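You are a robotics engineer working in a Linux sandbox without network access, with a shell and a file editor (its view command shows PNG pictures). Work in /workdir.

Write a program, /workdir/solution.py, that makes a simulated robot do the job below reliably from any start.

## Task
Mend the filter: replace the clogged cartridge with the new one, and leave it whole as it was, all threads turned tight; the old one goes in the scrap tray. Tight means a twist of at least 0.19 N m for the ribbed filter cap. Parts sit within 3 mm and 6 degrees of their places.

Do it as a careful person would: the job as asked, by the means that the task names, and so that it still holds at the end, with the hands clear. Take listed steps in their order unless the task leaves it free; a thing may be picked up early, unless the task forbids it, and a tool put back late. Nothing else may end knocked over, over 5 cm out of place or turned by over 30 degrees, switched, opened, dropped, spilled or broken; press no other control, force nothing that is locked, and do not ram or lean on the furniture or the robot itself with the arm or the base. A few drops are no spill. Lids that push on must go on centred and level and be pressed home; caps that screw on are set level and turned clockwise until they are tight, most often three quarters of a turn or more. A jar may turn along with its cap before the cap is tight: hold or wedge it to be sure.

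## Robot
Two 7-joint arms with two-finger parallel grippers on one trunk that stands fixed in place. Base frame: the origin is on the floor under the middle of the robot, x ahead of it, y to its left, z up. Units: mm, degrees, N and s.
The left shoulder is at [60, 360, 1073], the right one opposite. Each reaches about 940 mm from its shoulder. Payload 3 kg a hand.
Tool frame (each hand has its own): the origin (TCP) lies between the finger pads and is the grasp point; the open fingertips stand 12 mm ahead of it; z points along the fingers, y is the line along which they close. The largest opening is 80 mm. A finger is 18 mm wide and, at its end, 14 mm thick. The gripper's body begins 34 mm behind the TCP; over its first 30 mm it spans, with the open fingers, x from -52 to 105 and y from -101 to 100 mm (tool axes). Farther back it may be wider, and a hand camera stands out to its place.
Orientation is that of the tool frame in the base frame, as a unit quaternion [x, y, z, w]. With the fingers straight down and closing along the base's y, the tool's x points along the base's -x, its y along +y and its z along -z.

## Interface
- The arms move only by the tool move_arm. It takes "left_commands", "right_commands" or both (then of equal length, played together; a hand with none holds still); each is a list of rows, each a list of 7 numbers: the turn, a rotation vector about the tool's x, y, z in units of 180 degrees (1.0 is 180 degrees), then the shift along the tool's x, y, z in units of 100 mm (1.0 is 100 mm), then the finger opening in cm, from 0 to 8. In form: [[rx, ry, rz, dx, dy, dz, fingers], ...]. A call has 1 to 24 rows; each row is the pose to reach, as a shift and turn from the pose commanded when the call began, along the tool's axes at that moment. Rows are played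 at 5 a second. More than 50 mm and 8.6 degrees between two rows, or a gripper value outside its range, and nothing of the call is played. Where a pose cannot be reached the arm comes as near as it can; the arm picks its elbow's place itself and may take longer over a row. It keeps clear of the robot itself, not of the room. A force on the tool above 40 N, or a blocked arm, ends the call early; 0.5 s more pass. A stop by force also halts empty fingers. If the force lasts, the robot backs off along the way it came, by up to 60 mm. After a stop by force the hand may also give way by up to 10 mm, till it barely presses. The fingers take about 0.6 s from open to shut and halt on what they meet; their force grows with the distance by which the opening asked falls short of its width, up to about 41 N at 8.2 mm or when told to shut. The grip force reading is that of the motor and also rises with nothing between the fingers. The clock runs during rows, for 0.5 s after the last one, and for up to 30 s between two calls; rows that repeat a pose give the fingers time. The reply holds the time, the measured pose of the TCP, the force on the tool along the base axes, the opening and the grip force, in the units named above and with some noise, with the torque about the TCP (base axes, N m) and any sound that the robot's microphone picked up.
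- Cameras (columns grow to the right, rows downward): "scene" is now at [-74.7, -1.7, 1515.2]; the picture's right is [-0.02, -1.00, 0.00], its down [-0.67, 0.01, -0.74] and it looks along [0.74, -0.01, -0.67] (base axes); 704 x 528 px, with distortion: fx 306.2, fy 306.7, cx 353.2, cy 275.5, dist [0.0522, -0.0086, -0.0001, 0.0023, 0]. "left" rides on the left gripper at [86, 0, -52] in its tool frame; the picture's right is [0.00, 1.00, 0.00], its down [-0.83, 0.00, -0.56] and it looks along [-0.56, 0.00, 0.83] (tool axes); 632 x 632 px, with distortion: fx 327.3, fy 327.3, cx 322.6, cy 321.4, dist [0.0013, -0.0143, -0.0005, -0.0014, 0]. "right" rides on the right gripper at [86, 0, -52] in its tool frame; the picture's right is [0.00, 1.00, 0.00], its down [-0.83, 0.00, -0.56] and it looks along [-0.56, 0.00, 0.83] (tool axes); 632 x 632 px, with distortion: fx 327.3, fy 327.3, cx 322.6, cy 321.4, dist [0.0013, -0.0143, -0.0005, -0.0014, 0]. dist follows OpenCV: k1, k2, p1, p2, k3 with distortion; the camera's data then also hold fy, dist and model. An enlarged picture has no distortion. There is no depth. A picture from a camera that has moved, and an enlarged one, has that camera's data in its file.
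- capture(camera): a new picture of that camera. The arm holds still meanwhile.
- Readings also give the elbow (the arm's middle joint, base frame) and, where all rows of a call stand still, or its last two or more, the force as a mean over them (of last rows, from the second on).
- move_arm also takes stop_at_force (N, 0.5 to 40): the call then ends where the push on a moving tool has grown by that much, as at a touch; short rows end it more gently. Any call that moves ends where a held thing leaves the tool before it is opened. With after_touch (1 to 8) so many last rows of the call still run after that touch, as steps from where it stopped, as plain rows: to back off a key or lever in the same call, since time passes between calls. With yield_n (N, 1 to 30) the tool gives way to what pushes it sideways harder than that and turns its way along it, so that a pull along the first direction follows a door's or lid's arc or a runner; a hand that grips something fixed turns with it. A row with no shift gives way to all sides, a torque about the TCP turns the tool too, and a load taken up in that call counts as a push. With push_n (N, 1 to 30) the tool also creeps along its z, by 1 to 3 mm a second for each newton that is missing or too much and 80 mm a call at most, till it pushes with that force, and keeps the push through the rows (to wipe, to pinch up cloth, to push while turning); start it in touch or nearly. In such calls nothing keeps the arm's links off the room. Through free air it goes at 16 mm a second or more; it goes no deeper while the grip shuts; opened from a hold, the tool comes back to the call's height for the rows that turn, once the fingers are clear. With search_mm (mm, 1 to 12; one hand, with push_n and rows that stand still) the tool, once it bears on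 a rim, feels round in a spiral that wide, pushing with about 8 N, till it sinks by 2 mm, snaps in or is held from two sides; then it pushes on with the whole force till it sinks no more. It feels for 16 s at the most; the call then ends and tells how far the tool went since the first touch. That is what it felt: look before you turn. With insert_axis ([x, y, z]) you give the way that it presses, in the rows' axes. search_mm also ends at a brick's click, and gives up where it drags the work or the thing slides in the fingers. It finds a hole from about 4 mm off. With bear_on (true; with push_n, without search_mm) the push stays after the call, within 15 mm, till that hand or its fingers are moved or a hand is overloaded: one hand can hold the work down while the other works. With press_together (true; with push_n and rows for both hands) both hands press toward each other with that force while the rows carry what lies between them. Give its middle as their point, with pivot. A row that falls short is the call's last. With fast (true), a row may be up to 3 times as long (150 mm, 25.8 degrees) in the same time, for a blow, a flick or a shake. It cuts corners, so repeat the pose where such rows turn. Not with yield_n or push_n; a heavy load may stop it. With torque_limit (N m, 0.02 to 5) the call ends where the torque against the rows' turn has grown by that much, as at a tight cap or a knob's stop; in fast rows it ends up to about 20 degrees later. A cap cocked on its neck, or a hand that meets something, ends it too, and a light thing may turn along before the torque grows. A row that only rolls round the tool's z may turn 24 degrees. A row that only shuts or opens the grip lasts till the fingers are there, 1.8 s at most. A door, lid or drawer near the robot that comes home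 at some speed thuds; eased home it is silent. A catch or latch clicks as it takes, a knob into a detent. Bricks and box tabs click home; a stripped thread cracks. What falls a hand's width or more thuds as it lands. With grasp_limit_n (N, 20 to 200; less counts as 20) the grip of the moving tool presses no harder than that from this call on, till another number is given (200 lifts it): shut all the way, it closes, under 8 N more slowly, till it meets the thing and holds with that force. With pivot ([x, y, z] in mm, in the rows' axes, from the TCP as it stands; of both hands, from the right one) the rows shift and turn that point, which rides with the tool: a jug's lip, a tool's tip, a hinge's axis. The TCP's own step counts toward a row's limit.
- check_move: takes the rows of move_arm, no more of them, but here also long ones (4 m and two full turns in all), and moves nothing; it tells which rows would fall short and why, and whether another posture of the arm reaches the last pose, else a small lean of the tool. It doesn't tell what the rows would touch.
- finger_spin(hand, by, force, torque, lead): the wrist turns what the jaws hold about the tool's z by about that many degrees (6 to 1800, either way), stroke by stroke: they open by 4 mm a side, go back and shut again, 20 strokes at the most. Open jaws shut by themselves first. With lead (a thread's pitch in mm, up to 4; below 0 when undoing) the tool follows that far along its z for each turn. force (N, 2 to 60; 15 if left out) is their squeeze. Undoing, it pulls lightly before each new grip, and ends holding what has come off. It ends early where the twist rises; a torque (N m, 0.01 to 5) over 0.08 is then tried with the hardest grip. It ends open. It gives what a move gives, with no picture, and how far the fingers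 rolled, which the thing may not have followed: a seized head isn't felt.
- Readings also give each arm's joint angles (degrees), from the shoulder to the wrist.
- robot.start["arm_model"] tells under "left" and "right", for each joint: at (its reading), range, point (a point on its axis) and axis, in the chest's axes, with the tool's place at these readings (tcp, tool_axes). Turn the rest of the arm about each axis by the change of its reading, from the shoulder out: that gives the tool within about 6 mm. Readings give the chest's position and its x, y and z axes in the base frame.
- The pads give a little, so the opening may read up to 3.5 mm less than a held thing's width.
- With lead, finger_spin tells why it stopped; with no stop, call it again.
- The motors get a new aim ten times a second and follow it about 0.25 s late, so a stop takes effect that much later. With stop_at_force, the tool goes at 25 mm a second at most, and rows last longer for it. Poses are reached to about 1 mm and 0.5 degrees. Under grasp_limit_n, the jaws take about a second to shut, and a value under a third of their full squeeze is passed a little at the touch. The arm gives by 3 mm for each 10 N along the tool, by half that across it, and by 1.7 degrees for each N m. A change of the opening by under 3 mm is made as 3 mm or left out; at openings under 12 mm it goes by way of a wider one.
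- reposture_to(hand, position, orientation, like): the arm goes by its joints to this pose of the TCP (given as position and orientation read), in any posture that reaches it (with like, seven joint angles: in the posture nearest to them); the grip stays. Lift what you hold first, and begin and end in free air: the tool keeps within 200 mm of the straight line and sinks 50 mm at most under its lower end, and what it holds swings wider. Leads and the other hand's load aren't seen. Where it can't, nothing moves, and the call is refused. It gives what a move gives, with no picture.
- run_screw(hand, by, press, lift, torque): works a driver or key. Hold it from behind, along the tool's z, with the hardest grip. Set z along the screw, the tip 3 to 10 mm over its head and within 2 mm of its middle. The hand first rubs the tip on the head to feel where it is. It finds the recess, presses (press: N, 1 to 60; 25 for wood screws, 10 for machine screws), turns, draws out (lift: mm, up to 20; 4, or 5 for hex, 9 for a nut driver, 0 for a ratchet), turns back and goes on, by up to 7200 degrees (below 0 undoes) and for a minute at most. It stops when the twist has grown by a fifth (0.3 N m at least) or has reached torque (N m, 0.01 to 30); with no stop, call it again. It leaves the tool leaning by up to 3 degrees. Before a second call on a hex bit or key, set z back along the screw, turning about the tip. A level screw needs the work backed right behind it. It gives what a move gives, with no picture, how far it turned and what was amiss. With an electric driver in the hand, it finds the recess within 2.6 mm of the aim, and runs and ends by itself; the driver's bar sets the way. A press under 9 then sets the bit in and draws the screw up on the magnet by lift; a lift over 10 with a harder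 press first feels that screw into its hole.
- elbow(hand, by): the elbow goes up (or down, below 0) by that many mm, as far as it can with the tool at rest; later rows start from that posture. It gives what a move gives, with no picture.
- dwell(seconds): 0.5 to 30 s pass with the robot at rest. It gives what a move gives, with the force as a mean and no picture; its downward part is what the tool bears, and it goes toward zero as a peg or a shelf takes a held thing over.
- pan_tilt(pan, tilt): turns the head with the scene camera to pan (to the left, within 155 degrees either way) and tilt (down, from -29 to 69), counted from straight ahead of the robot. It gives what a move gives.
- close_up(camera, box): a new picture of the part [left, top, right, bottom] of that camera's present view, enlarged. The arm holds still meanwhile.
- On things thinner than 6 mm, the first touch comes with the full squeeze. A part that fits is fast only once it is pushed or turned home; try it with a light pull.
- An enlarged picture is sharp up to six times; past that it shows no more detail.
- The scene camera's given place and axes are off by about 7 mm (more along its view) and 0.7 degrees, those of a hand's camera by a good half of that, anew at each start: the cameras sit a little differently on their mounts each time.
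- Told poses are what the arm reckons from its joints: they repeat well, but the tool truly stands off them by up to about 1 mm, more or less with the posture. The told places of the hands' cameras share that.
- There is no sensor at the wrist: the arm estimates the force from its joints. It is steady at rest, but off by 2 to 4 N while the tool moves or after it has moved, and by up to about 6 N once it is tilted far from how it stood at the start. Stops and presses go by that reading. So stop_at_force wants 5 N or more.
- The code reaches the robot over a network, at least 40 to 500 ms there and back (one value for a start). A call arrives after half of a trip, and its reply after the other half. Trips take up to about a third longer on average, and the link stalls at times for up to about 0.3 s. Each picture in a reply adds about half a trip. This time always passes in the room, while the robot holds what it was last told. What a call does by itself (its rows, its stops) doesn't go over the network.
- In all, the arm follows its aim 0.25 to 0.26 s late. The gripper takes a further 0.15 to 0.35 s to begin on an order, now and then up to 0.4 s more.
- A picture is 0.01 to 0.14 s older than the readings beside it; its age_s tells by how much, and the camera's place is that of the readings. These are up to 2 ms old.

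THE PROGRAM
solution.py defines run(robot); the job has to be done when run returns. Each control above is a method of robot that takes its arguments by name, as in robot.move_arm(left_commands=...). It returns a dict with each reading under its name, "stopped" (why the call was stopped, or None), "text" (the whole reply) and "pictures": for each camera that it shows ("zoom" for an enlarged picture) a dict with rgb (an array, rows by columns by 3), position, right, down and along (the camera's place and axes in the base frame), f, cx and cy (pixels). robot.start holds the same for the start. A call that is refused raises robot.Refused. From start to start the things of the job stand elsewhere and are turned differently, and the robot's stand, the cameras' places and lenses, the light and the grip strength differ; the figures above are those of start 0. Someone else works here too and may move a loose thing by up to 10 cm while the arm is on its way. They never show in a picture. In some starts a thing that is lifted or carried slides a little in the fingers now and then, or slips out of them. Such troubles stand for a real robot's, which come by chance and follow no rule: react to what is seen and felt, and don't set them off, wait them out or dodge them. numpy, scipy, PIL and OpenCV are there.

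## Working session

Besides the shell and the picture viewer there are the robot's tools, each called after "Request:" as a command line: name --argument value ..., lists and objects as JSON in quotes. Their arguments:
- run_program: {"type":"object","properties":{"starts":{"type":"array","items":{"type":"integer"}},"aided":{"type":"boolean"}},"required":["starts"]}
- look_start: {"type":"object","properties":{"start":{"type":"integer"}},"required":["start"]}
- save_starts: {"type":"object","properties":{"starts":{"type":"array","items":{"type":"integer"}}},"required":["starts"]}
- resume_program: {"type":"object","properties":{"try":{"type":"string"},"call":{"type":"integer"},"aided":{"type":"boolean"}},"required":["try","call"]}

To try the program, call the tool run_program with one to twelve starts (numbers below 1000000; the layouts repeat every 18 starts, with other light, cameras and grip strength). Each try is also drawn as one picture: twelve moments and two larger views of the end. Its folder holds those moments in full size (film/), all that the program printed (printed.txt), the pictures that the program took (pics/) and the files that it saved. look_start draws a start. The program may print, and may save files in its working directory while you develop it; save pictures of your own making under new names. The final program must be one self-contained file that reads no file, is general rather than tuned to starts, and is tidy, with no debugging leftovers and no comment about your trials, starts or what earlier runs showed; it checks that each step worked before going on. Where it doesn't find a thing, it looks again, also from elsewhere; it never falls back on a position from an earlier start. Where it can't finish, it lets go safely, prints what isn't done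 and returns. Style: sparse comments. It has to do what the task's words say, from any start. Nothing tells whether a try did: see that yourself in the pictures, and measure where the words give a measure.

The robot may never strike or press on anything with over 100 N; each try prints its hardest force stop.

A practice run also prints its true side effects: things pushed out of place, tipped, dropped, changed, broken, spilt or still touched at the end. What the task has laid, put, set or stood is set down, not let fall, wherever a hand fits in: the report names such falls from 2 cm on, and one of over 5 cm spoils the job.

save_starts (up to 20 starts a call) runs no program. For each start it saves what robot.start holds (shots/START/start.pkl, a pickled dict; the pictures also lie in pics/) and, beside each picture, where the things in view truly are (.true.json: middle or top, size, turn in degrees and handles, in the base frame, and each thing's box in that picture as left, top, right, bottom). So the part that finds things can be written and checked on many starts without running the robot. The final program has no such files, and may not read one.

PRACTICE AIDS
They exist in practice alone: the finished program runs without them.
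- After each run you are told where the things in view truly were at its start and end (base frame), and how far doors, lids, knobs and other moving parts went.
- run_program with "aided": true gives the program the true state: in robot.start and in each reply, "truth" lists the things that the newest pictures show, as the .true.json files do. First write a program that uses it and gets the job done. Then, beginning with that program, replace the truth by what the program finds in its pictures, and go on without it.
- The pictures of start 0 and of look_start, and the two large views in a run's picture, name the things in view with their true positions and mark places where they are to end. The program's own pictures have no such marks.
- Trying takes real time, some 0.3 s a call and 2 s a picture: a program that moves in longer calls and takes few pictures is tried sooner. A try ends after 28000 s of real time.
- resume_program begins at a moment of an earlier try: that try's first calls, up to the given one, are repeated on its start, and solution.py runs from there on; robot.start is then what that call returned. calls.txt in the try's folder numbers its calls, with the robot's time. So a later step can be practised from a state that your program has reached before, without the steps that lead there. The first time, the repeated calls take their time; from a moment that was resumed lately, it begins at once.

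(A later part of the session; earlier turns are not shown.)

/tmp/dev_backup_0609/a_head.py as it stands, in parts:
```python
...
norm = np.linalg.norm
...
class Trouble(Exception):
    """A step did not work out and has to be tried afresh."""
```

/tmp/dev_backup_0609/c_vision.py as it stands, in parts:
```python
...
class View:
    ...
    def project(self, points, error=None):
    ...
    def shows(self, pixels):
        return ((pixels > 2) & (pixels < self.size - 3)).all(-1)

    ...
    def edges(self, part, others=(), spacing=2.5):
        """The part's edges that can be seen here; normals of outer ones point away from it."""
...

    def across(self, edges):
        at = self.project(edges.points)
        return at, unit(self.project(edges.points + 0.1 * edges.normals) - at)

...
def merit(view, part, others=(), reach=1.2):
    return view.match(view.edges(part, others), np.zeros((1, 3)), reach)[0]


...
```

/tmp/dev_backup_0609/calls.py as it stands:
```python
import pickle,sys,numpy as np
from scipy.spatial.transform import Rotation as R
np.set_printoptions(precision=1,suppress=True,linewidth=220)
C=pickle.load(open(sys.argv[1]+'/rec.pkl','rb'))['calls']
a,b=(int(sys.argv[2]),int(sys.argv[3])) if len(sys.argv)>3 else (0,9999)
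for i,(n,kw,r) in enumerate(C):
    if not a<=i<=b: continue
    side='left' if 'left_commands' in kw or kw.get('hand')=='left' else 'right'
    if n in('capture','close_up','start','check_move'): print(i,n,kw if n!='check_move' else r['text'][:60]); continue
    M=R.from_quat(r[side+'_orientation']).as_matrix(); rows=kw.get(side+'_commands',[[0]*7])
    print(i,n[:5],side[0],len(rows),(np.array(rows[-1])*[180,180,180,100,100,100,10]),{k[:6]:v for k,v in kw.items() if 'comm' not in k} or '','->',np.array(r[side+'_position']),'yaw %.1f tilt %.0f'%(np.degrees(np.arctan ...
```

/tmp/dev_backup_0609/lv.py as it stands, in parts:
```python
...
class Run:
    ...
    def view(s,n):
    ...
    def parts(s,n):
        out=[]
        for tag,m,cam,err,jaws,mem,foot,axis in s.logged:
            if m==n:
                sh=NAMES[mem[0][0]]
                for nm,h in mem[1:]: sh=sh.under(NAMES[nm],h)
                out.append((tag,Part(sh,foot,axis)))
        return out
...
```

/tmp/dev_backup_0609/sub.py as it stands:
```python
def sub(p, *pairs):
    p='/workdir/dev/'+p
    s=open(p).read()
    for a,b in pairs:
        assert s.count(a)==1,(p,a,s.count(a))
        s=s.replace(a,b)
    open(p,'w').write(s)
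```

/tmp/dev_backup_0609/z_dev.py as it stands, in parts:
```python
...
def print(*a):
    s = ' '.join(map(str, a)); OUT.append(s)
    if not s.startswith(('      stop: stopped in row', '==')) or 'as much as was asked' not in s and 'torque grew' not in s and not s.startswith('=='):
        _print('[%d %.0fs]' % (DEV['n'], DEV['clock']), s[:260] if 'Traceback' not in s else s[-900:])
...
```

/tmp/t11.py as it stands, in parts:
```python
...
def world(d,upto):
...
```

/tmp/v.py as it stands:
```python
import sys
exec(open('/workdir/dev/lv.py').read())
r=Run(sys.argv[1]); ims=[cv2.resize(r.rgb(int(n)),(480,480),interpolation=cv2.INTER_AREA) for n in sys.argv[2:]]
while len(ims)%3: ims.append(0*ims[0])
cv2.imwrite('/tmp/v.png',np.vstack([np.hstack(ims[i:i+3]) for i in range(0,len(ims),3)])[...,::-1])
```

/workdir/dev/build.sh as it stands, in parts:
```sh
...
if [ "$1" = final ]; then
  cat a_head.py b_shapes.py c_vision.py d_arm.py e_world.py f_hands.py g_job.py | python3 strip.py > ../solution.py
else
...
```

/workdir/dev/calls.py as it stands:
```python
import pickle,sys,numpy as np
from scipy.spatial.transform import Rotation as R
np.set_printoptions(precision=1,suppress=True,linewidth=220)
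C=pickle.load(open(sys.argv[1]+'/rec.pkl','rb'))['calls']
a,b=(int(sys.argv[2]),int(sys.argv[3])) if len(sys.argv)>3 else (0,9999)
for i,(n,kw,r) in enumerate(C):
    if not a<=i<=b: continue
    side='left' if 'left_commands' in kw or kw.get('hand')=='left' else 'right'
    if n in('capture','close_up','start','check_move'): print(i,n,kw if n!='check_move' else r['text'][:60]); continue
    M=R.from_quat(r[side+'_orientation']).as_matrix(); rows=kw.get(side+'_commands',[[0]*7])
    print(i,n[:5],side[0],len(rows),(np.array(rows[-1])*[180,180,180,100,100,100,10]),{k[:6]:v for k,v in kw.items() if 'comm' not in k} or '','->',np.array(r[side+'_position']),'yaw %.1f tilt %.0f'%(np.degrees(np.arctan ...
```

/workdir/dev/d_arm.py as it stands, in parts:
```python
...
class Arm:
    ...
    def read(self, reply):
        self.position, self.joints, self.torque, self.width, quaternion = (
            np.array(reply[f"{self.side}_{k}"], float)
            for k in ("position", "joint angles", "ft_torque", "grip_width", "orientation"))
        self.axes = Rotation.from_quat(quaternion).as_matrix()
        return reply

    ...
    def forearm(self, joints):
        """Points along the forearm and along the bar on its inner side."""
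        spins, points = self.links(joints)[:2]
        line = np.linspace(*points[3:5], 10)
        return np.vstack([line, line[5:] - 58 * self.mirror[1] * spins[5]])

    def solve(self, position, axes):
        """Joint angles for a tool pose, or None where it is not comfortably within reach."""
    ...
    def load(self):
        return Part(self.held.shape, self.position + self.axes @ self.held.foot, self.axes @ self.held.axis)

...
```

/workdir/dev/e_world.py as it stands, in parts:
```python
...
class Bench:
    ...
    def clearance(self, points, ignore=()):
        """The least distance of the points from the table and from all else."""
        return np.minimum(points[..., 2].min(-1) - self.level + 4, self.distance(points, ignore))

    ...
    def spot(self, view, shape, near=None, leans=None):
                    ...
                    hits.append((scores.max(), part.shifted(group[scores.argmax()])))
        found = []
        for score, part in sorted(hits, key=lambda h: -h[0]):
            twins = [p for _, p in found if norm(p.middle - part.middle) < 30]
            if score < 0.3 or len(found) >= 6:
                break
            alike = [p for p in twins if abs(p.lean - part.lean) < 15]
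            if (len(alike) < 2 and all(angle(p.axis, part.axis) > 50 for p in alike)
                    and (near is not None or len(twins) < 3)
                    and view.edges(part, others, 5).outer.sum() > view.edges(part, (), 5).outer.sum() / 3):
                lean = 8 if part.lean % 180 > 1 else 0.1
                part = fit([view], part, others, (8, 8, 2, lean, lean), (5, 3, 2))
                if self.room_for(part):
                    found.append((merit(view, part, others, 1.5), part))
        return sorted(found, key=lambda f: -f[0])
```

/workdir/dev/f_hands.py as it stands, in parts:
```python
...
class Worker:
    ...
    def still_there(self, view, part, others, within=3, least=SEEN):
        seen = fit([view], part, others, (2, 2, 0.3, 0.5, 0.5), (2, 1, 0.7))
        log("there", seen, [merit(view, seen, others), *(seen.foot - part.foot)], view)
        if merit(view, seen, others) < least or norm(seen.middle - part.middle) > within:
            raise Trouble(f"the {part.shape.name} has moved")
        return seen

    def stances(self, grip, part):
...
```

```bash
cd /workdir; grep -v "extra" runs/037_start9/printed.txt | head -20 | cut -c1-160; grep -E "push|closed|lowered|[A-Z_]{5,}" runs/037_start9/log.txt | grep -v REPOSTURE | awk '$1>=120' | cut -c1-140 | head -70
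```

```text
[212 417s] TEST DROP ('stopper', False) [775. 308. 928.]
[212 417s] Trouble: the stopper slipped out of the fingers.
[321 642s] Trouble: something is in the way of the stopper.
[452 918s] Trouble: something is in the way of the stopper.
[913 1907s] Trouble: the stopper cannot be gripped where it is.
[1397 2937s] Trouble: the stopper cannot be gripped where it is.
[1948 4102s] Trouble: the stopper cannot be gripped where it is.
[2198 4629s] Trouble: the stopper has moved.
[2243 4719s] Not done: insert stopper, put cap on, tighten, check.
[2243 4719s] cpu 828 clock 4719.1 MB 520
125  246s SCRAP_OLD 
130  256s closed  33.5
142  284s lowered old car+ [771. 370. 800.] 0* [ 0.82 -0.01  0.64]
159  313s INSERT_NEW 
170  333s closed  32.5
181  358s lowered new car [ 807. -108.  837.] 0* [0.32 0.82 0.34]
194  382s INSERT_STOPPER 
205  406s closed  14.5
224  438s FIND_DROPPED_PARTS 
251  491s INSERT_STOPPER 
268  524s closed  33.5
280  550s lowered old car [701. 119. 794.] 0* [ 0.53 -0.67 -1.01]
302  590s push    stopper [825. 288. 759.] 120* [  24.63 -127.64    0.      0.26   -0.02   -0.97]
335  669s SCRAP_OLD 
346  689s closed  33.5
358  713s lowered old car [819. 242. 798.] 0* [ 1.18 -0.31 -0.84]
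367  727s INSERT_STOPPER 
385  764s closed  33.5
398  790s lowered old car [671. 510. 794.] 0* [ 0.66  0.07 -0.82]
408  810s push    stopper [858. 166. 759.] 120* [-49.36   8.     0.     0.25  -0.06  -0.97]
422  845s push    stopper [813. 175. 758.] 120* [ -29.06 -126.71    0.      0.      0.     -1.  ]
435  877s push    stopper [804. 138. 758.] 120* [-14.34 -47.9    0.     0.     0.    -1.  ]
466  945s SCRAP_OLD 
478  968s closed  33.5
491  995s lowered old car [782. 198. 798.] 0* [ 0.69  0.18 -0.54]
500 1010s INSERT_STOPPER 
517 1043s closed  33.0
530 1071s lowered old car [671. 510. 794.] 0* [ 0.54 -0.23 -0.57]
539 1088s push    stopper [798.  93. 758.] 120* [ 18.55 128.67   0.     0.     0.    -1.  ]
622 1266s push    stopper [805.  96. 759.] 29* [-122.06  -44.74    0.      0.      0.     -1.  ]
717 1474s push    stopper [800.  94. 759.] 36* [-23.22 127.91   0.     0.     0.    -1.  ]
807 1672s push    stopper [801.  94. 759.] 35* [-126.2   -31.19    0.      0.      0.     -1.  ]
859 1789s push    stopper [795.  92. 759.] 29* [-124.3   -38.06    0.      0.      0.     -1.  ]
927 1934s SCRAP_OLD 
939 1957s closed  33.5
952 1984s lowered old car [772. 193. 799.] 0* [ 0.9   0.74 -0.48]
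961 1999s INSERT_STOPPER 
979 2034s closed  33.2
992 2062s lowered old car [670. 510. 794.] 0* [-0.17  0.08 -0.63]
1069 2223s push    stopper [789.  90. 759.] 30* [-121.12  -47.22    0.      0.      0.     -1.  ]
1164 2434s push    stopper [781.  85. 759.] 28* [-124.2  -38.4    0.     0.     0.    -1. ]
1260 2645s push    stopper [760.  68. 759.] 32* [-13.1   48.25   0.     0.     0.    -1.  ]
1281 2691s push    stopper [760.  71. 759.] 25* [-4.58 49.79  0.    0.    0.   -1.  ]
1311 2752s push    stopper [756.  74. 758.] 120* [ 27.09 127.15   0.     0.     0.    -1.  ]
1411 2963s SCRAP_OLD 
1423 2986s closed  33.5
1436 3014s lowered old car [755. 180. 798.] 0* [ 0.64 -0.45 -1.06]
1445 3028s INSERT_STOPPER 
1526 3200s closed  33.5
1539 3228s lowered old car [671. 509. 794.] 0* [ 1.2  -0.58 -1.1 ]
1617 3384s push    stopper [755.  73. 757.] 122* [ 28.41 126.86   0.     0.     0.    -1.  ]
1710 3586s push    stopper [763.  76. 759.] 37* [-17.76  46.74   0.     0.     0.    -1.  ]
1796 3774s push    stopper [761.  79. 759.] 40* [-111.1  -67.5    0.     0.     0.    -1. ]
1849 3890s push    stopper [761.  74. 759.] 35* [-15.8   47.44   0.     0.     0.    -1.  ]
1927 4049s push    stopper [754.  72. 757.] 121* [ 26.73 127.22   0.     0.     0.    -1.  ]
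1961 4128s SCRAP_OLD 
1973 4150s closed  33.0
1986 4178s lowered old car [755. 180. 798.] 0* [-0.25 -0.19 -0.58]
1995 4193s INSERT_STOPPER 
2077 4364s closed  32.8
2090 4392s lowered old car [671. 511. 794.] 0* [ 0.46  1.14 -0.67]
2099 4409s push    stopper [755.  74. 758.] 120* [ 27.52 127.05   0.     0.     0.    -1.  ]
2177 4577s push    stopper [760.  73. 758.] 1* [-21.84 -44.98   0.     0.     0.    -1.  ]
2195 4623s push    stopper [740.  34. 758.] 2* [ -2.41 129.98   0.     0.     0.    -1.  ]
2211 4655s SCRAP_OLD 
2223 4678s closed  33.2
2236 4707s lowered old car [745. 142. 798.] 0* [-0.04 -0.33 -0.73]
```

View /workdir/runs/037_start9/film.png

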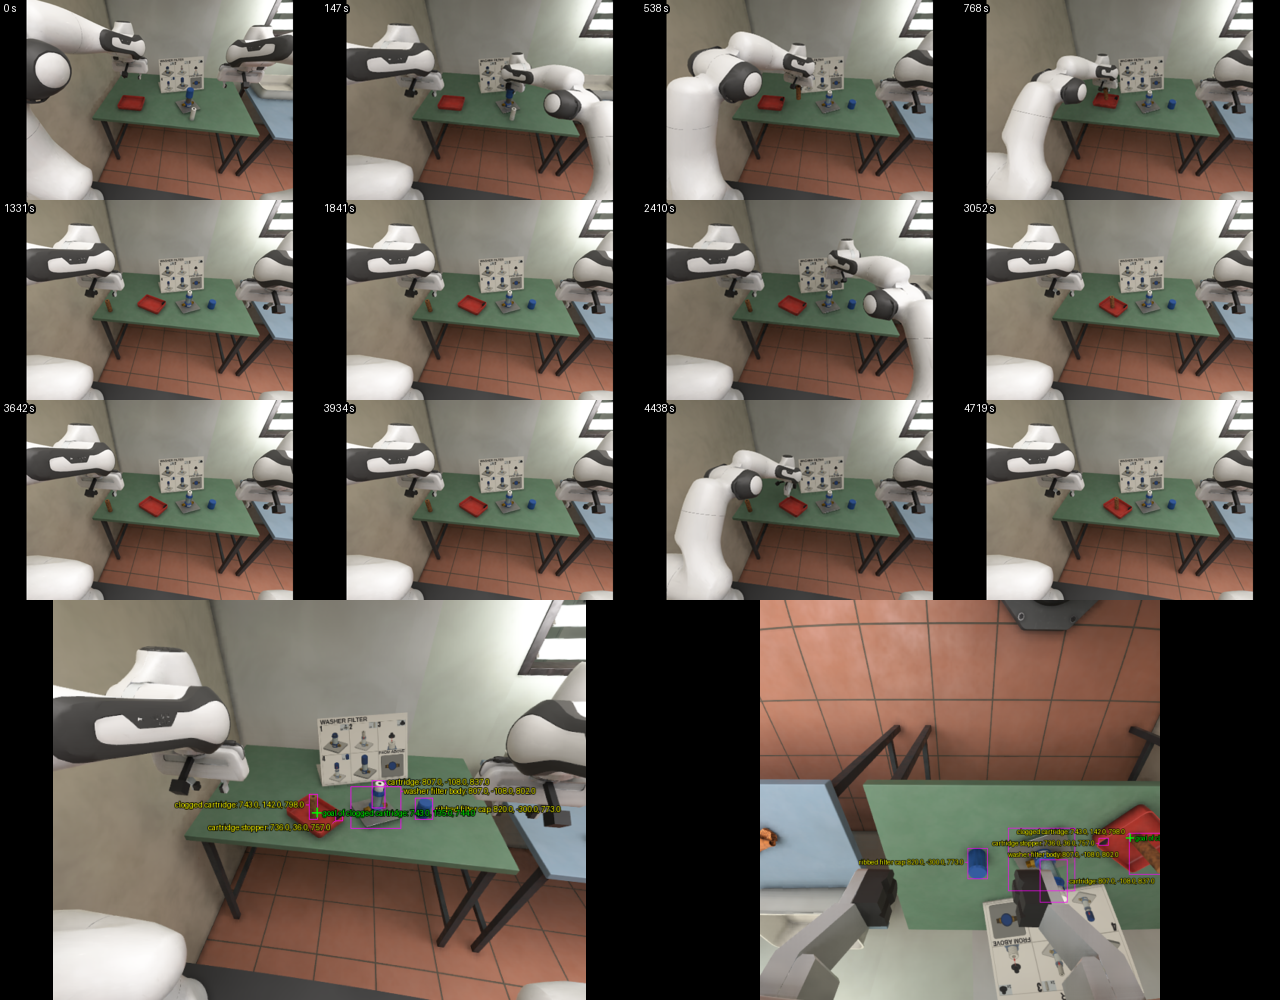

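```bash
cd /workdir; n=0; for d in runs/0*; do if [ -f $d/printed.txt ] && ! grep -q "DROP_SHAPES\|x_push\|TEST" $d/solution.py; then n=$((n+1)); if grep -q -i "slip" $d/printed.txt; then echo "$d: $(grep -i -E 'trouble|mended|not done' $d/printed.txt | sed 's/\[[0-9]* [0-9]*s\] //; s/Trouble: //; s/ out of the fingers//' | tr '\n' ' ' | cut -c1-210)"; fi; fi; done; echo total $n; grep -E "push|closed|lowered|[A-Z_]{5,}|study +stopper" runs/037_start16/log.txt | grep -v REPOSTURE | awk '$1>=120' | cut -c1-140 | head -50
```

```text
runs/016_start6: the cap slipped. the cap is stuck. the left arm was stopped. the left arm was stopped. the left arm was stopped. the left arm was stopped. the left arm was stopped. the left arm was stopped. the left arm was st
runs/018_start26: the cap slipped. The filter is mended. 
runs/018_start30: the new cartridge slipped. The filter is mended. 
runs/021_start208: the cap slipped. the right arm was stopped. the right arm was stopped. the right arm was stopped. The filter is mended. 
runs/022_start108: the cap slipped. The filter is mended. 
runs/022_start208: the old cartridge slipped. the new cartridge slipped. the new cartridge cannot be gripped where it is. the new cartridge cannot be gripped where it is. the new cartridge cannot be gripped where it is. the new c
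runs/023_start301: the old cartridge slipped. The filter is mended. 
runs/023_start304: the old cartridge slipped. the cap has moved. The filter is mended. 
runs/024_start2:     raise Trouble(f"the {name} slipped") <run_path>.the new cartridge slipped 
runs/025_start2: the new cartridge slipped. the right arm fell short. the right arm fell short.     raise Trouble(f"the {self.side} arm fell short") <run_path>.the right arm fell short 
runs/027_start21: the place for the new cartridge is not free. the new cartridge slipped. 
runs/028_start100: the right arm fell short. the new cartridge slipped. the place for the new cartridge is not free. 
runs/028_start20: the place for the new cartridge is not free. the new cartridge slipped. the place for the new cartridge is not free. the new cartridge slipped. the place for the new cartridge is not free. the new cartridge has
runs/029_start21: the new cartridge slipped. the new cartridge slipped. the new cartridge cannot be gripped where it is. the new cartridge cannot be gripped where it is. the new cartridge cannot be gripped where it is. 
runs/033_start2: the new cartridge slipped. the new cartridge slipped. the new cartridge slipped. 
total 107
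121  222s SCRAP_OLD 
126  231s closed  32.8
147  269s FIND_DROPPED_PARTS 
157  289s study   stopper [727. 195. 758.] 1* [0.69 0.77]
169  310s SCRAP_OLD 
174  319s closed  33.0
185  341s lowered old car [728. 220. 811.] 0* [ 0.42 -0.24 11.5 ]
189  346s lowered old car [728. 220. 810.] 0* [ 0.98 -0.24 10.41]
194  354s lowered old car [728. 220. 799.] 0* [ 0.02 -0.2  -0.21]
210  378s INSERT_NEW 
221  395s closed  33.4
232  418s lowered new car [ 791. -137.  838.] 0* [ 1.   -0.   -0.35]
245  441s INSERT_STOPPER 
323  601s FIND_DROPPED_PARTS 
396  752s FIND_DROPPED_PARTS 
479  924s FIND_DROPPED_PARTS 
510  981s study   stopper [732. 205. 759.] 34* [0.51 0.37]
557 1081s INSERT_STOPPER 
617 1204s FIND_DROPPED_PARTS 
690 1351s FIND_DROPPED_PARTS 
775 1523s FIND_DROPPED_PARTS 
806 1580s study   stopper [734. 201. 759.] 33* [0.49 0.38]
853 1679s INSERT_STOPPER 
859 1690s study   stopper [732. 201. 759.] 33* [0.5  0.37]
921 1818s closed  33.6
933 1840s lowered old car [641.  30. 794.] 0* [ 0.34 -0.69 -0.77]
944 1856s study   stopper [704. 290. 759.] 1* [0.77 0.74]
961 1888s SCRAP_OLD 
972 1906s closed  33.5
984 1928s lowered old car [726. 220. 798.] 0* [ 1.18 -0.41 -0.91]
993 1942s INSERT_STOPPER 
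999 1953s study   stopper [705. 290. 759.] 1* [0.79 0.72]
1009 1973s INSERT_STOPPER 
1015 1984s study   stopper [705. 290. 756.] 135* [0.79 0.74]
1026 2004s closed  32.9
1038 2026s lowered old car [641.  30. 794.] 0* [ 1.45  0.57 -1.09]
1046 2039s study   stopper [705. 290. 754.] 145* [0.77 0.79]
1046 2039s push    stopper [705. 290. 754.] 145* [ 18.11 -46.61   0.     0.     0.    -1.  ]
1062 2069s study   stopper [705. 291. 759.] 33* [0.75 0.78]
1062 2069s push    stopper [705. 291. 759.] 33* [ 11.78 -48.59   0.     0.     0.    -1.  ]
1078 2098s study   stopper [705. 292. 759.] 32* [0.77 0.78]
1078 2098s push    stopper [705. 292. 759.] 32* [ 12.4  -48.44   0.     0.     0.    -1.  ]
1094 2128s study   stopper [705. 290. 759.] 31* [0.76 0.79]
1094 2128s push    stopper [705. 290. 759.] 31* [ 11.51 -48.66   0.     0.     0.    -1.  ]
1110 2159s study   stopper [707. 290. 759.] 32* [0.77 0.79]
1110 2159s push    stopper [707. 290. 759.] 32* [ 16.79 -47.1    0.     0.     0.    -1.  ]
1123 2186s study   stopper [709. 284. 759.] 34* [0.78 0.78]
1136 2209s SCRAP_OLD 
1147 2226s closed  32.8
1159 2248s lowered old car [730. 212. 798.] 0* [ 0.6   0.01 -1.09]
```

```bash
cd /workdir; python3 dev/calls.py runs/037_start16 944 948 | cut -c1-200; awk '$1>=940 && $1<=948' runs/037_start16/log.txt | cut -c1-150;  python3 dev/calls.py runs/037_start16 997 1004 | cut -c1-220; python3 /tmp/v.py runs/037_start16 941 944 947 999 1012 1015
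```

```text
944 capture {'camera': 'left'}
945 check_move every row is in reach
946 move_ l 20 [ 21.6 -25.6  78.3   0.    1.2  52.8  30.5]  -> [704.7 290.5 819.7] yaw -86.5 tilt 31 w 30.6 F [-1.1, -0.2, 1.6] Tz 0.17 [ -20   40   23  104   25   39 -109] 
947 capture {'camera': 'left'}
948 move_ l 2 [ 0.   0.   0.   0.   0.   0.  30.6]  -> [704.7 290.5 819.8] yaw -86.5 tilt 31 w 30.6 F [-1.3, -0.2, 1.3] Tz 0.21 [ -20   40   23  104   25   39 -109] 
941 1850s first   stopper [704. 289. 759.] 1* [0.8  0.8  0.8  0.8  0.46 0.44 0.28]
944 1856s study   stopper [704. 290. 759.] 1* [0.77 0.74]
947 1862s there   stopper [704. 291. 759.] 1* [ 0.07 -0.02  1.2  -0.05]
997 check_move every row is in reach
998 move_ l 18 [ -0.1  -0.1 -79.8  -0.8   0.5  15.2  55.5]  -> [704.  289.5 872.4] yaw -6.2 tilt 0 w 55.4 F [-2.0, -0.3, 1.3] Tz -0.1 [  7  31  -1 104   1  43   0] 
999 capture {'camera': 'left'}
1000 check_move every row is in reach
1001 move_ l 20 [ 23.2 -25.1  81.8  -0.5   1.   53.6  30.5]  -> [704.6 285.8 826. ] yaw -83.1 tilt 28 w 30.5 F [-1.9, 1.2, 1.1] Tz -0.1 [-21  41  26 103  16  40 -96] stopped in row 17 (left hand):
1002 move_ l 2 [ 0.   0.   0.   0.   0.   0.  30.5]  -> [704.6 285.8 825.9] yaw -83.1 tilt 28 w 30.5 F [-1.2, 0.3, 1.3] Tz -0.15 [-21  41  26 103  16  40 -96] 
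1003 move_ l 13 [   0.     0.     0.   -61.6  -10.5 -119.8   30.5]  -> [704.2 285.2 961.4] yaw -83.1 tilt 27 w 30.5 F [-0.4, 1.2, -2.2] Tz -0.09 [-24  27  28 103  18  53 -92] 
1004 check_move every row is in reach
```

View /tmp/v.png

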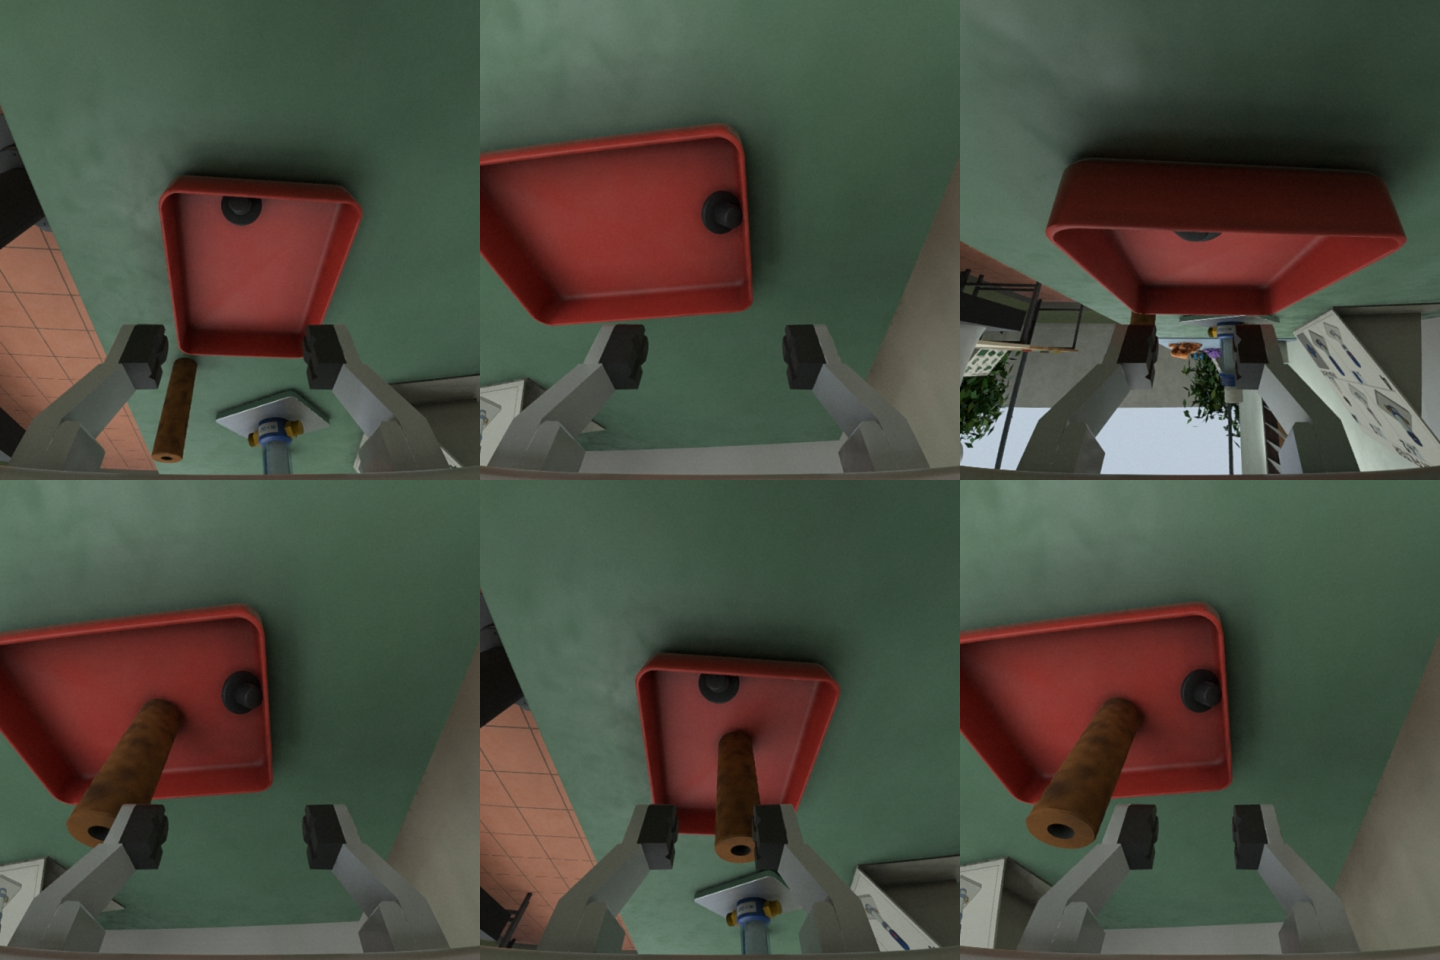

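```bash
cd /workdir; cat > /tmp/t13.py <<'E'
exec(open('/tmp/t11.py').read().split("if __name__")[0])
r,w,b=world('/workdir/runs/037_start16',999)
print(b.sides, b.card)
a=w.left
for n in (946,1001):
    q=np.array(r.calls[n][2]['left_joint angles']); f=a.forearm(q)
    print(n,q,r.calls[n][2]['left_elbow']); print(f[[0,5,9,10,14]], b.clearance(f))
    p=np.array(r.calls[n][2]['left_position']); ax=Rotation.from_quat(r.calls[n][2]['left_orientation']).as_matrix()
    q2=a.solve(p,ax); print('mine',q2, a.forearm(q2)[[0,5,9]], b.clearance(a.forearm(q2)))
print(r.calls[1001][2]['text'][:400])
E
python3 /tmp/t13.py
```

```text
[-775.  535.] Card(origin=array([ 988., -216.,  741.]), axes=array([[ 0.98, -0.21,  0.  ],
       [ 0.21,  0.98,  0.  ],
       [ 0.  ,  0.  ,  1.  ]]))
946 [ -20.5   40.9   23.4  104.8   25.7   39.  -109.3] [318.8, 421.8, 1262.2]
[[ 318.92  421.68 1262.25]
 [ 484.58  391.26 1123.53]
 [ 617.1   366.92 1012.56]
 [ 506.67  345.58 1151.64]
 [ 639.19  321.24 1040.67]] 113.31733817367905
mine [  -0.74   38.41    1.54  103.18   44.31   45.53 -119.77] [[ 320.97  361.03 1269.37]
 [ 489.4   357.42 1130.7 ]
 [ 624.14  354.53 1019.76]] 173.96523574158675
1001 [-21.9  41.2  26.  103.8  16.5  40.8 -96.3] [318.0, 425.0, 1262.0]
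[[ 318.42  424.76 1261.89]
 [ 487.01  389.54 1127.92]
 [ 621.88  361.36 1020.74]
 [ 501.52  339.65 1153.69]
 [ 636.39  311.47 1046.51]] 110.23632839099383
mine [   0.31   38.04    1.27  102.13   38.12   46.84 -108.93] [[ 319.7   356.61 1271.02]
 [ 491.45  350.88 1136.56]
 [ 628.85  346.29 1029.  ]] 178.38771910612127
clock: 1959.9
left_position: [704.6, 285.8, 826.0]
left_orientation: [0.637, 0.733, -0.184, 0.151]
left_wrist_force: [-1.9, 1.2, 1.1]
left_ft_torque: [-0.01, -0.14, -0.1]
left_grip_width: 30.5
left_grip_force: 0.2
left_joint angles: [-21.9, 41.2, 26.0, 103.8, 16.5, 40.8, -96.3]
left_elbow: [318.0, 425.0, 1262.0]
right_position: [420.3, -340.1, 1119.3]
right_orientation: [0.0, 1.0, -0.001, 0.002]
r
```

View /workdir/runs/037_start16/film.png

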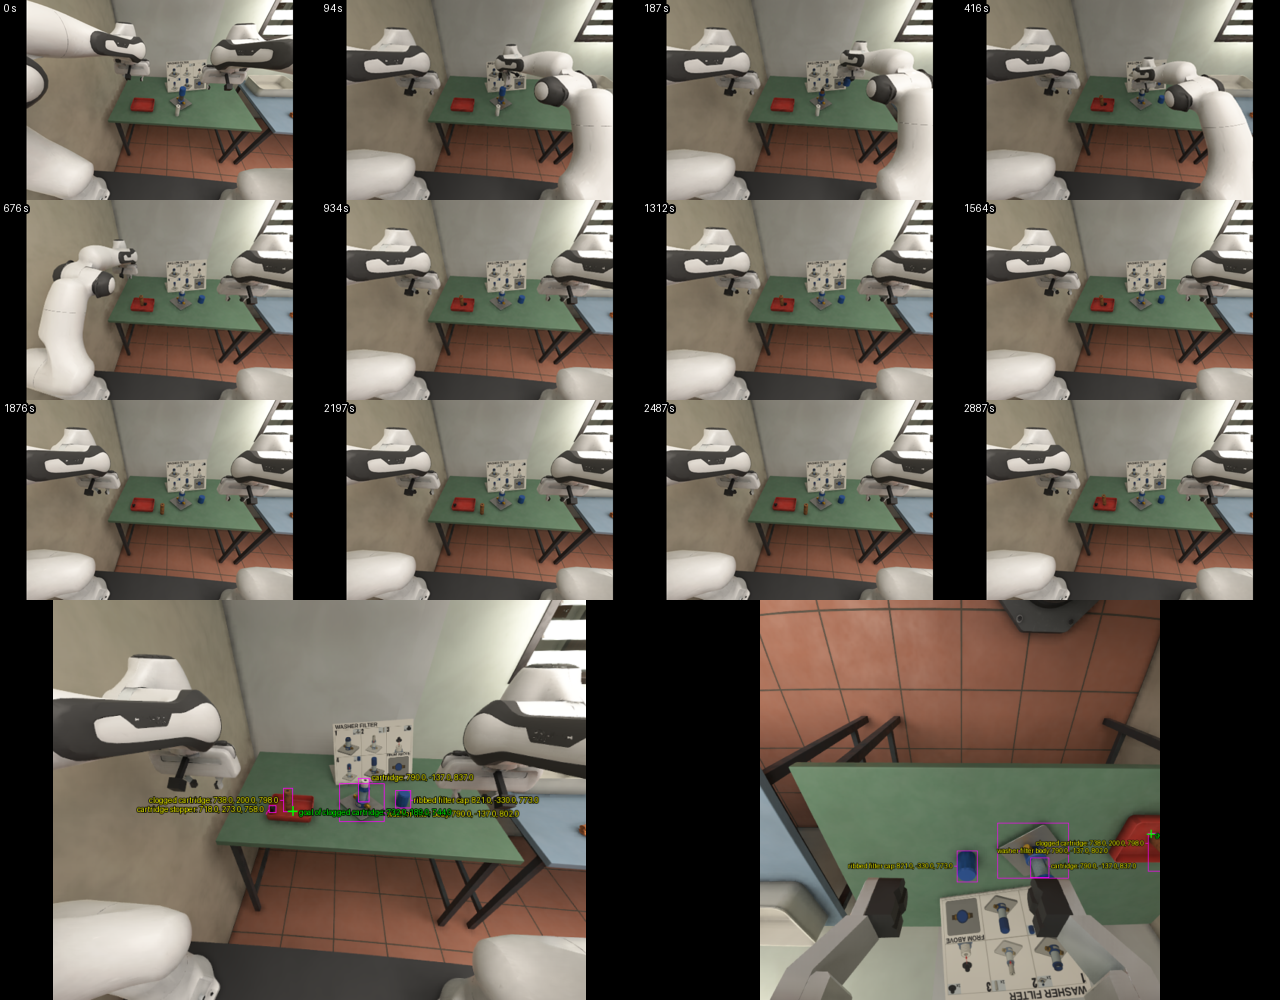

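```bash
cd /workdir; cat > /tmp/t14.py <<'E'
exec(open('/tmp/t11.py').read().split("if __name__")[0])
import re
rows=[]
for d in sorted(glob.glob('/workdir/runs/03[4-7]_start*')):
    R=pickle.load(open(d+'/rec.pkl','rb')); calls=R['calls']
    m=re.search(r'\[(\d+) \d+s\] TEST',open(d+'/printed.txt').read()); drop=int(m.group(1)) if m else 1e9
    class RR: start=calls[0][2]
    arms=[Arm(RR,s) for s in ('left','right')]
    last={}
    for n,c in enumerate(calls):
        r=c[2]
        if 'left_position' not in r: continue
        for a in arms:
            q=np.array(r[a.side+'_joint angles']); e=np.array(r[a.side+'_elbow'])
            if a.side in last and abs(q-last[a.side][0]).max()>5 and c[0]=='move_arm':
                p=np.array(r[a.side+'_position']); ax=Rotation.from_quat(r[a.side+'_orientation']).as_matrix()
                g=a.solve(p,ax)
                if g is not None:
                    rows.append((n<drop, n>25, g[4]-last[a.side][0][4], abs(e[1]), abs(a.forearm(g)[0,1]), abs(last[a.side][1][1]),g[4], n, a.side=='left'))
            last[a.side]=q,e
rows=np.array(rows); np.save('/tmp/rows.npy',rows)
for normal in (1,0):
    x=rows[(rows[:,0]==normal)&(rows[:,1]==1)]
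    print('normal' if normal else 'recovery',len(x),'elbow y pct',np.percentile(x[:,3],(50,90,99,100)),'dq5',np.percentile(abs(x[:,2]),(50,90,99,100)))
    for lo,hi in ((0,10),(10,20),(20,30),(30,45),(45,400)):
        y=x[(abs(x[:,2])>=lo)&(abs(x[:,2])<hi)]
        if len(y): print('  dq5',lo,hi,len(y),'beyond plan',np.percentile(y[:,3]-y[:,4],(50,90,99,100)),'elbow',np.percentile(y[:,3],(90,99,100)))
x=rows[rows[:,1]==0]; print('first calls',np.percentile(x[:,3],(50,90,99,100)),np.percentile(abs(x[:,2]),(50,90,99,100)))
E
python3 /tmp/t14.py
```

```text
normal 2732 elbow y pct [282.   355.09 374.07 386.1 ] dq5 [ 4.17 15.42 20.84 28.46]
  dq5 0 10 2135 beyond plan [ 0.01 29.61 38.29 46.9 ] elbow [363.9  374.97 386.1 ]
  dq5 10 20 551 beyond plan [-0.39 30.71 48.39 51.79] elbow [312.9  352.55 376.1 ]
  dq5 20 30 46 beyond plan [23.59 55.65 63.65 63.8 ] elbow [324.55 346.01 346.1 ]
recovery 5478 elbow y pct [307.05 366.   393.28 476.  ] dq5 [  3.42  13.1   25.9  157.99]
  dq5 0 10 4543 beyond plan [-0.42 20.48 51.02 66.02] elbow [366.8 392.1 447.2]
  dq5 10 20 832 beyond plan [ 3.62 27.8  44.18 54.04] elbow [340.73 383.65 476.  ]
  dq5 20 30 56 beyond plan [ 5.43 37.55 75.73 96.23] elbow [338.85 360.35 362.  ]
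  dq5 30 45 12 beyond plan [34.12 68.13 77.91 79.08] elbow [418.22 424.65 425.  ]
  dq5 45 400 35 beyond plan [  3.59  99.78 162.45 163.57] elbow [419.04 452.91 459.  ]
first calls [311.9 364.4 372.  375.1] [ 1.82 12.77 18.77 19.72]
```

```bash
cd /workdir; python3 dev/calls.py runs/037_start13 284 297 | cut -c1-230; awk '$1>=244 && $1<=365' runs/037_start13/log.txt | grep -v sighted | cut -c1-130 | head -50
```

```text
284 move_ r 4 [  0.   -0.    0.   -6.    0.  -16.9   0. ]  -> [ 514.6 -152.6  798.2] yaw 25.0 tilt 20 w 52.7 F [0.7, -0.7, -0.9] Tz -0.18 [ 23  23   1 146   4 -10  -4] 
285 check_move every row is in reach
286 move_ r 12 [   0.    -0.     0.   -40.8   -0.1 -112.6    0. ]  -> [ 515.  -152.8  918.5] yaw 25.1 tilt 20 w 52.7 F [0.4, 0.0, 0.9] Tz -0.15 [ 27   2  -3 150   1   7  -1] 
287 move_ r 24 [  39.3   59.5  -75.7 -209.3   65.3   -0.7    0. ]  -> [665.1 -10.1 990.2] yaw 105.4 tilt 62 w 52.7 F [-4.1, 0.3, 0.0] Tz 0.24 [ 47  48  -4  67 -51  95 -44] 
288 move_ r 5 [ -2.2   8.  -10.8  -1.8 -24.4 -12.9   0. ]  -> [684.2   8.5 999.1] yaw 108.0 tilt 70 w 52.7 F [-4.2, 0.7, 0.8] Tz 0.45 [ 49  65  -7  40 -55 107 -65] 
289 capture {'camera': 'right'}
290 move_ r 5 [ -0.    1.    0.  -24.9  -0.2   7.1   0. ]  -> [684.1   9.7 973.6] yaw 107.8 tilt 71 w 52.7 F [-3.9, -0.2, 0.9] Tz 0.45 [ 49  68  -7  38 -55 107 -64] 
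291 capture {'camera': 'right'}
292 move_ r 4 [ 0.   0.   0.   7.1 -0.  -2.4  0. ]  -> [684.1   9.6 981. ] yaw 107.9 tilt 71 w 52.7 F [-4.7, 0.1, -0.1] Tz 0.52 [ 49  68  -8  39 -55 107 -64] 
293 check_move right hand would fall short: row 3, 4, 5, 6, 7, 8, 9, 10, 11
294 check_move every row is in reach
295 move_ r 9 [  0.    0.    0.   76.1  -0.3 -26.1   0. ]  -> [ 684.2   10.3 1061.5] yaw 107.9 tilt 71 w 52.7 F [-2.7, 0.2, 1.3] Tz 0.3 [ 50  65 -10  32 -56 111 -72] 
296 move_ r 4 [ 0.   0.   0.   0.9 -0.  -0.3  0. ]  -> [ 684.3   10.6 1062.2] yaw 107.9 tilt 71 w 52.7 F [-2.9, -0.6, 0.7] Tz 0.31 [ 50  65 -10  32 -56 112 -72] 
297 check_move right hand would fall short: row 2, 3, 4, 5, 6, 7, 8, 9, 10,
250  435s first   filter++ [684.   8. 804.] 0* [0.7]
253  440s study   filter++ [685.   8. 805.] 0* [0.67 0.66]
253  440s seated  cap [685.   7. 891.] 2* [ 0.21 -0.44 -1.45  0.01]
253  440s cocked  cap [671. -11. 911.] 26* 0.15
253  440s seated  stopper [685.   8. 898.] 1* [ 0.81  0.16 -0.37 -0.72]
253  440s seated  new car [684.   7. 841.] 1* [ 0.48 -1.36 -0.73  1.14]
253  440s FIND_DROPPED_PARTS 
257  461s first   cap [ 530. -146.  767.] 87* [0.47 0.8  0.71 0.38 0.3 ]
261  465s first   cap [ 530. -145.  768.] 90* [0.8  0.8  0.78 0.34 0.33]
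264  471s study   cap [ 530. -145.  768.] 90* [0.8 0.8]
267  476s first   filter++ [684.   8. 803.] 0* [0.68]
270  481s study   filter++ [685.   8. 804.] 0* [0.66 0.66]
270  481s seated  stopper [685.   8. 898.] 1* [ 0.82  0.08 -0.44 -0.61]
270  481s seated  new car [684.   7. 840.] 1* [ 0.46 -1.44 -0.84  1.14]
270  481s PUT_CAP_ON 
273  487s first   cap [ 531. -145.  768.] 90* [0.8  0.8  0.78 0.34 0.33]
276  492s study   cap [ 531. -145.  769.] 90* [0.8 0.8]
280  497s there   cap [ 531. -145.  768.] 90* [ 0.8  -0.3   0.04 -0.46]
282  502s closed  52.7
289  516s held    cap [685.   7. 982.] 1* [ 0.79 -0.02 -1.21  0.83]
291  519s held    cap [684.   8. 957.] 0* [ 0.78 -0.11 -0.33  0.12]
291  519s there   filter++ [685.   8. 804.] 0* [0.05 0.   0.   0.  ]
293  521s REPOSTURE [  0.   49.4  68.   -8.   39.  -55.2 107.8 -64.4]
297  526s REPOSTURE [  0.   50.1  65.9 -10.   32.6 -56.3 112.  -72.4]
301  530s REPOSTURE [  0.   50.1  66.  -10.1  32.4 -56.3 112.  -72.6]
307  538s first   filter++ [684.   8. 803.] 0* [0.68]
312  546s study   filter++ [685.   8. 804.] 0* [0.67 0.67]
312  546s seated  cap [685.   8. 890.] 1* [ 0.21 -0.4  -0.49 -0.2 ]
312  546s cocked  cap [700.  -9. 900.] 28* 0.22
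312  546s seated  stopper [685.   8. 898.] 1* [ 0.83 -0.01 -0.43 -0.44]
312  546s seated  new car [684.   7. 839.] 1* [ 0.48 -1.2  -1.58  0.57]
312  546s PUT_CAP_ON 
317  570s first   cap [480. -41. 769.] 84* [0.   0.33 0.28 0.28 0.26 0.21 0.17]
360  680s held    cap [ 819. -390.  899.] 0* [ 0.8  -0.84 -0.3  -0.24]
360  680s bare    [ 0. 10.]
362  683s held    cap [ 820. -390.  800.] 0* [ 0.8   0.03 -0.02  0.61]
365  689s lowered cap [ 821. -391.  775.] 0* [ 0.78 -0.65  0.37]
```

```bash
cd /workdir/dev; python3 - <<'E'
exec(open('sub.py').read())
sub('c_vision.py',
("""    def across(self, edges):""","""    def has_in_sight(self, part, others):
        \"\"\"Whether a fair share of the part's outline is in the picture and not hidden.\"\"\"
        whole, rest = (self.edges(part, screens, 5) for screens in ((), others))
        return self.shows(self.project(rest.points[rest.outer])).sum() > whole.outer.sum() / 3

    def across(self, edges):"""))
sub('e_world.py',
("""                    and (near is not None or len(twins) < 3)
                    and view.edges(part, others, 5).outer.sum() > view.edges(part, (), 5).outer.sum() / 3):
""","""                    and (near is not None or len(twins) < 3) and view.has_in_sight(part, others)):
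"""))
sub('f_hands.py',
("""        if merit(view, seen, others) < least or norm(seen.middle - part.middle) > within:
            raise Trouble(f"the {part.shape.name} has moved")
        return seen
""","""        if merit(view, seen, others) >= least and norm(seen.middle - part.middle) <= within:
            return seen
        if view.has_in_sight(part, others):
            raise Trouble(f"the {part.shape.name} has moved")
        return part
"""))
E
cat > /tmp/t15.py <<'E'
exec(open('/tmp/t11.py').read().split("if __name__")[0])
import re
for d in sorted(glob.glob('/workdir/runs/03[3-7]_start*')):
    P=open(d+'/printed.txt').read()
    ns=[int(x) for x in re.findall(r'\[(\d+) \d+s\] Trouble: the [a-z ]* has moved',P)][:2]
    if not ns: continue
    for n in ns:
        try:
            r,w,b=world(d,n-1)
        except Exception as e: print(d,'err',e); continue
        ps=dict(r.parts(n)); part=ps.get('there')
        if part is None: continue
        others=[b.tray]+([ps['held']] if 'held' in ps else [])
        v=r.view(n); whole, rest = (v.edges(part, s, 5) for s in ((), others))
        print(d[-12:],n,part.shape.name,round(merit(v,part,others),2),whole.outer.sum(),rest.outer.sum(),v.shows(v.project(rest.points[rest.outer])).sum(),v.has_in_sight(part,others))
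E
python3 /tmp/t15.py; python3 /tmp/v.py ../runs/037_start13 289 291
```

```text
s/034_start1 259 cap 0.0 79 79 79 True
s/035_start1 213 filter 0.19 99 83 16 False
/036_start15 439 old cartridge 0.35 70 68 68 True
/036_start15 543 old cartridge 0.34 70 68 68 True
s/036_start6 310 cap 0.03 81 81 81 True
s/036_start8 234 cap 0.03 79 79 79 True
/037_start12 282 filter 0.26 91 76 17 False
/037_start13 291 filter 0.05 66 46 46 True
/037_start16 947 stopper 0.04 44 20 20 True
s/037_start9 2198 stopper 0.34 37 37 37 True
```

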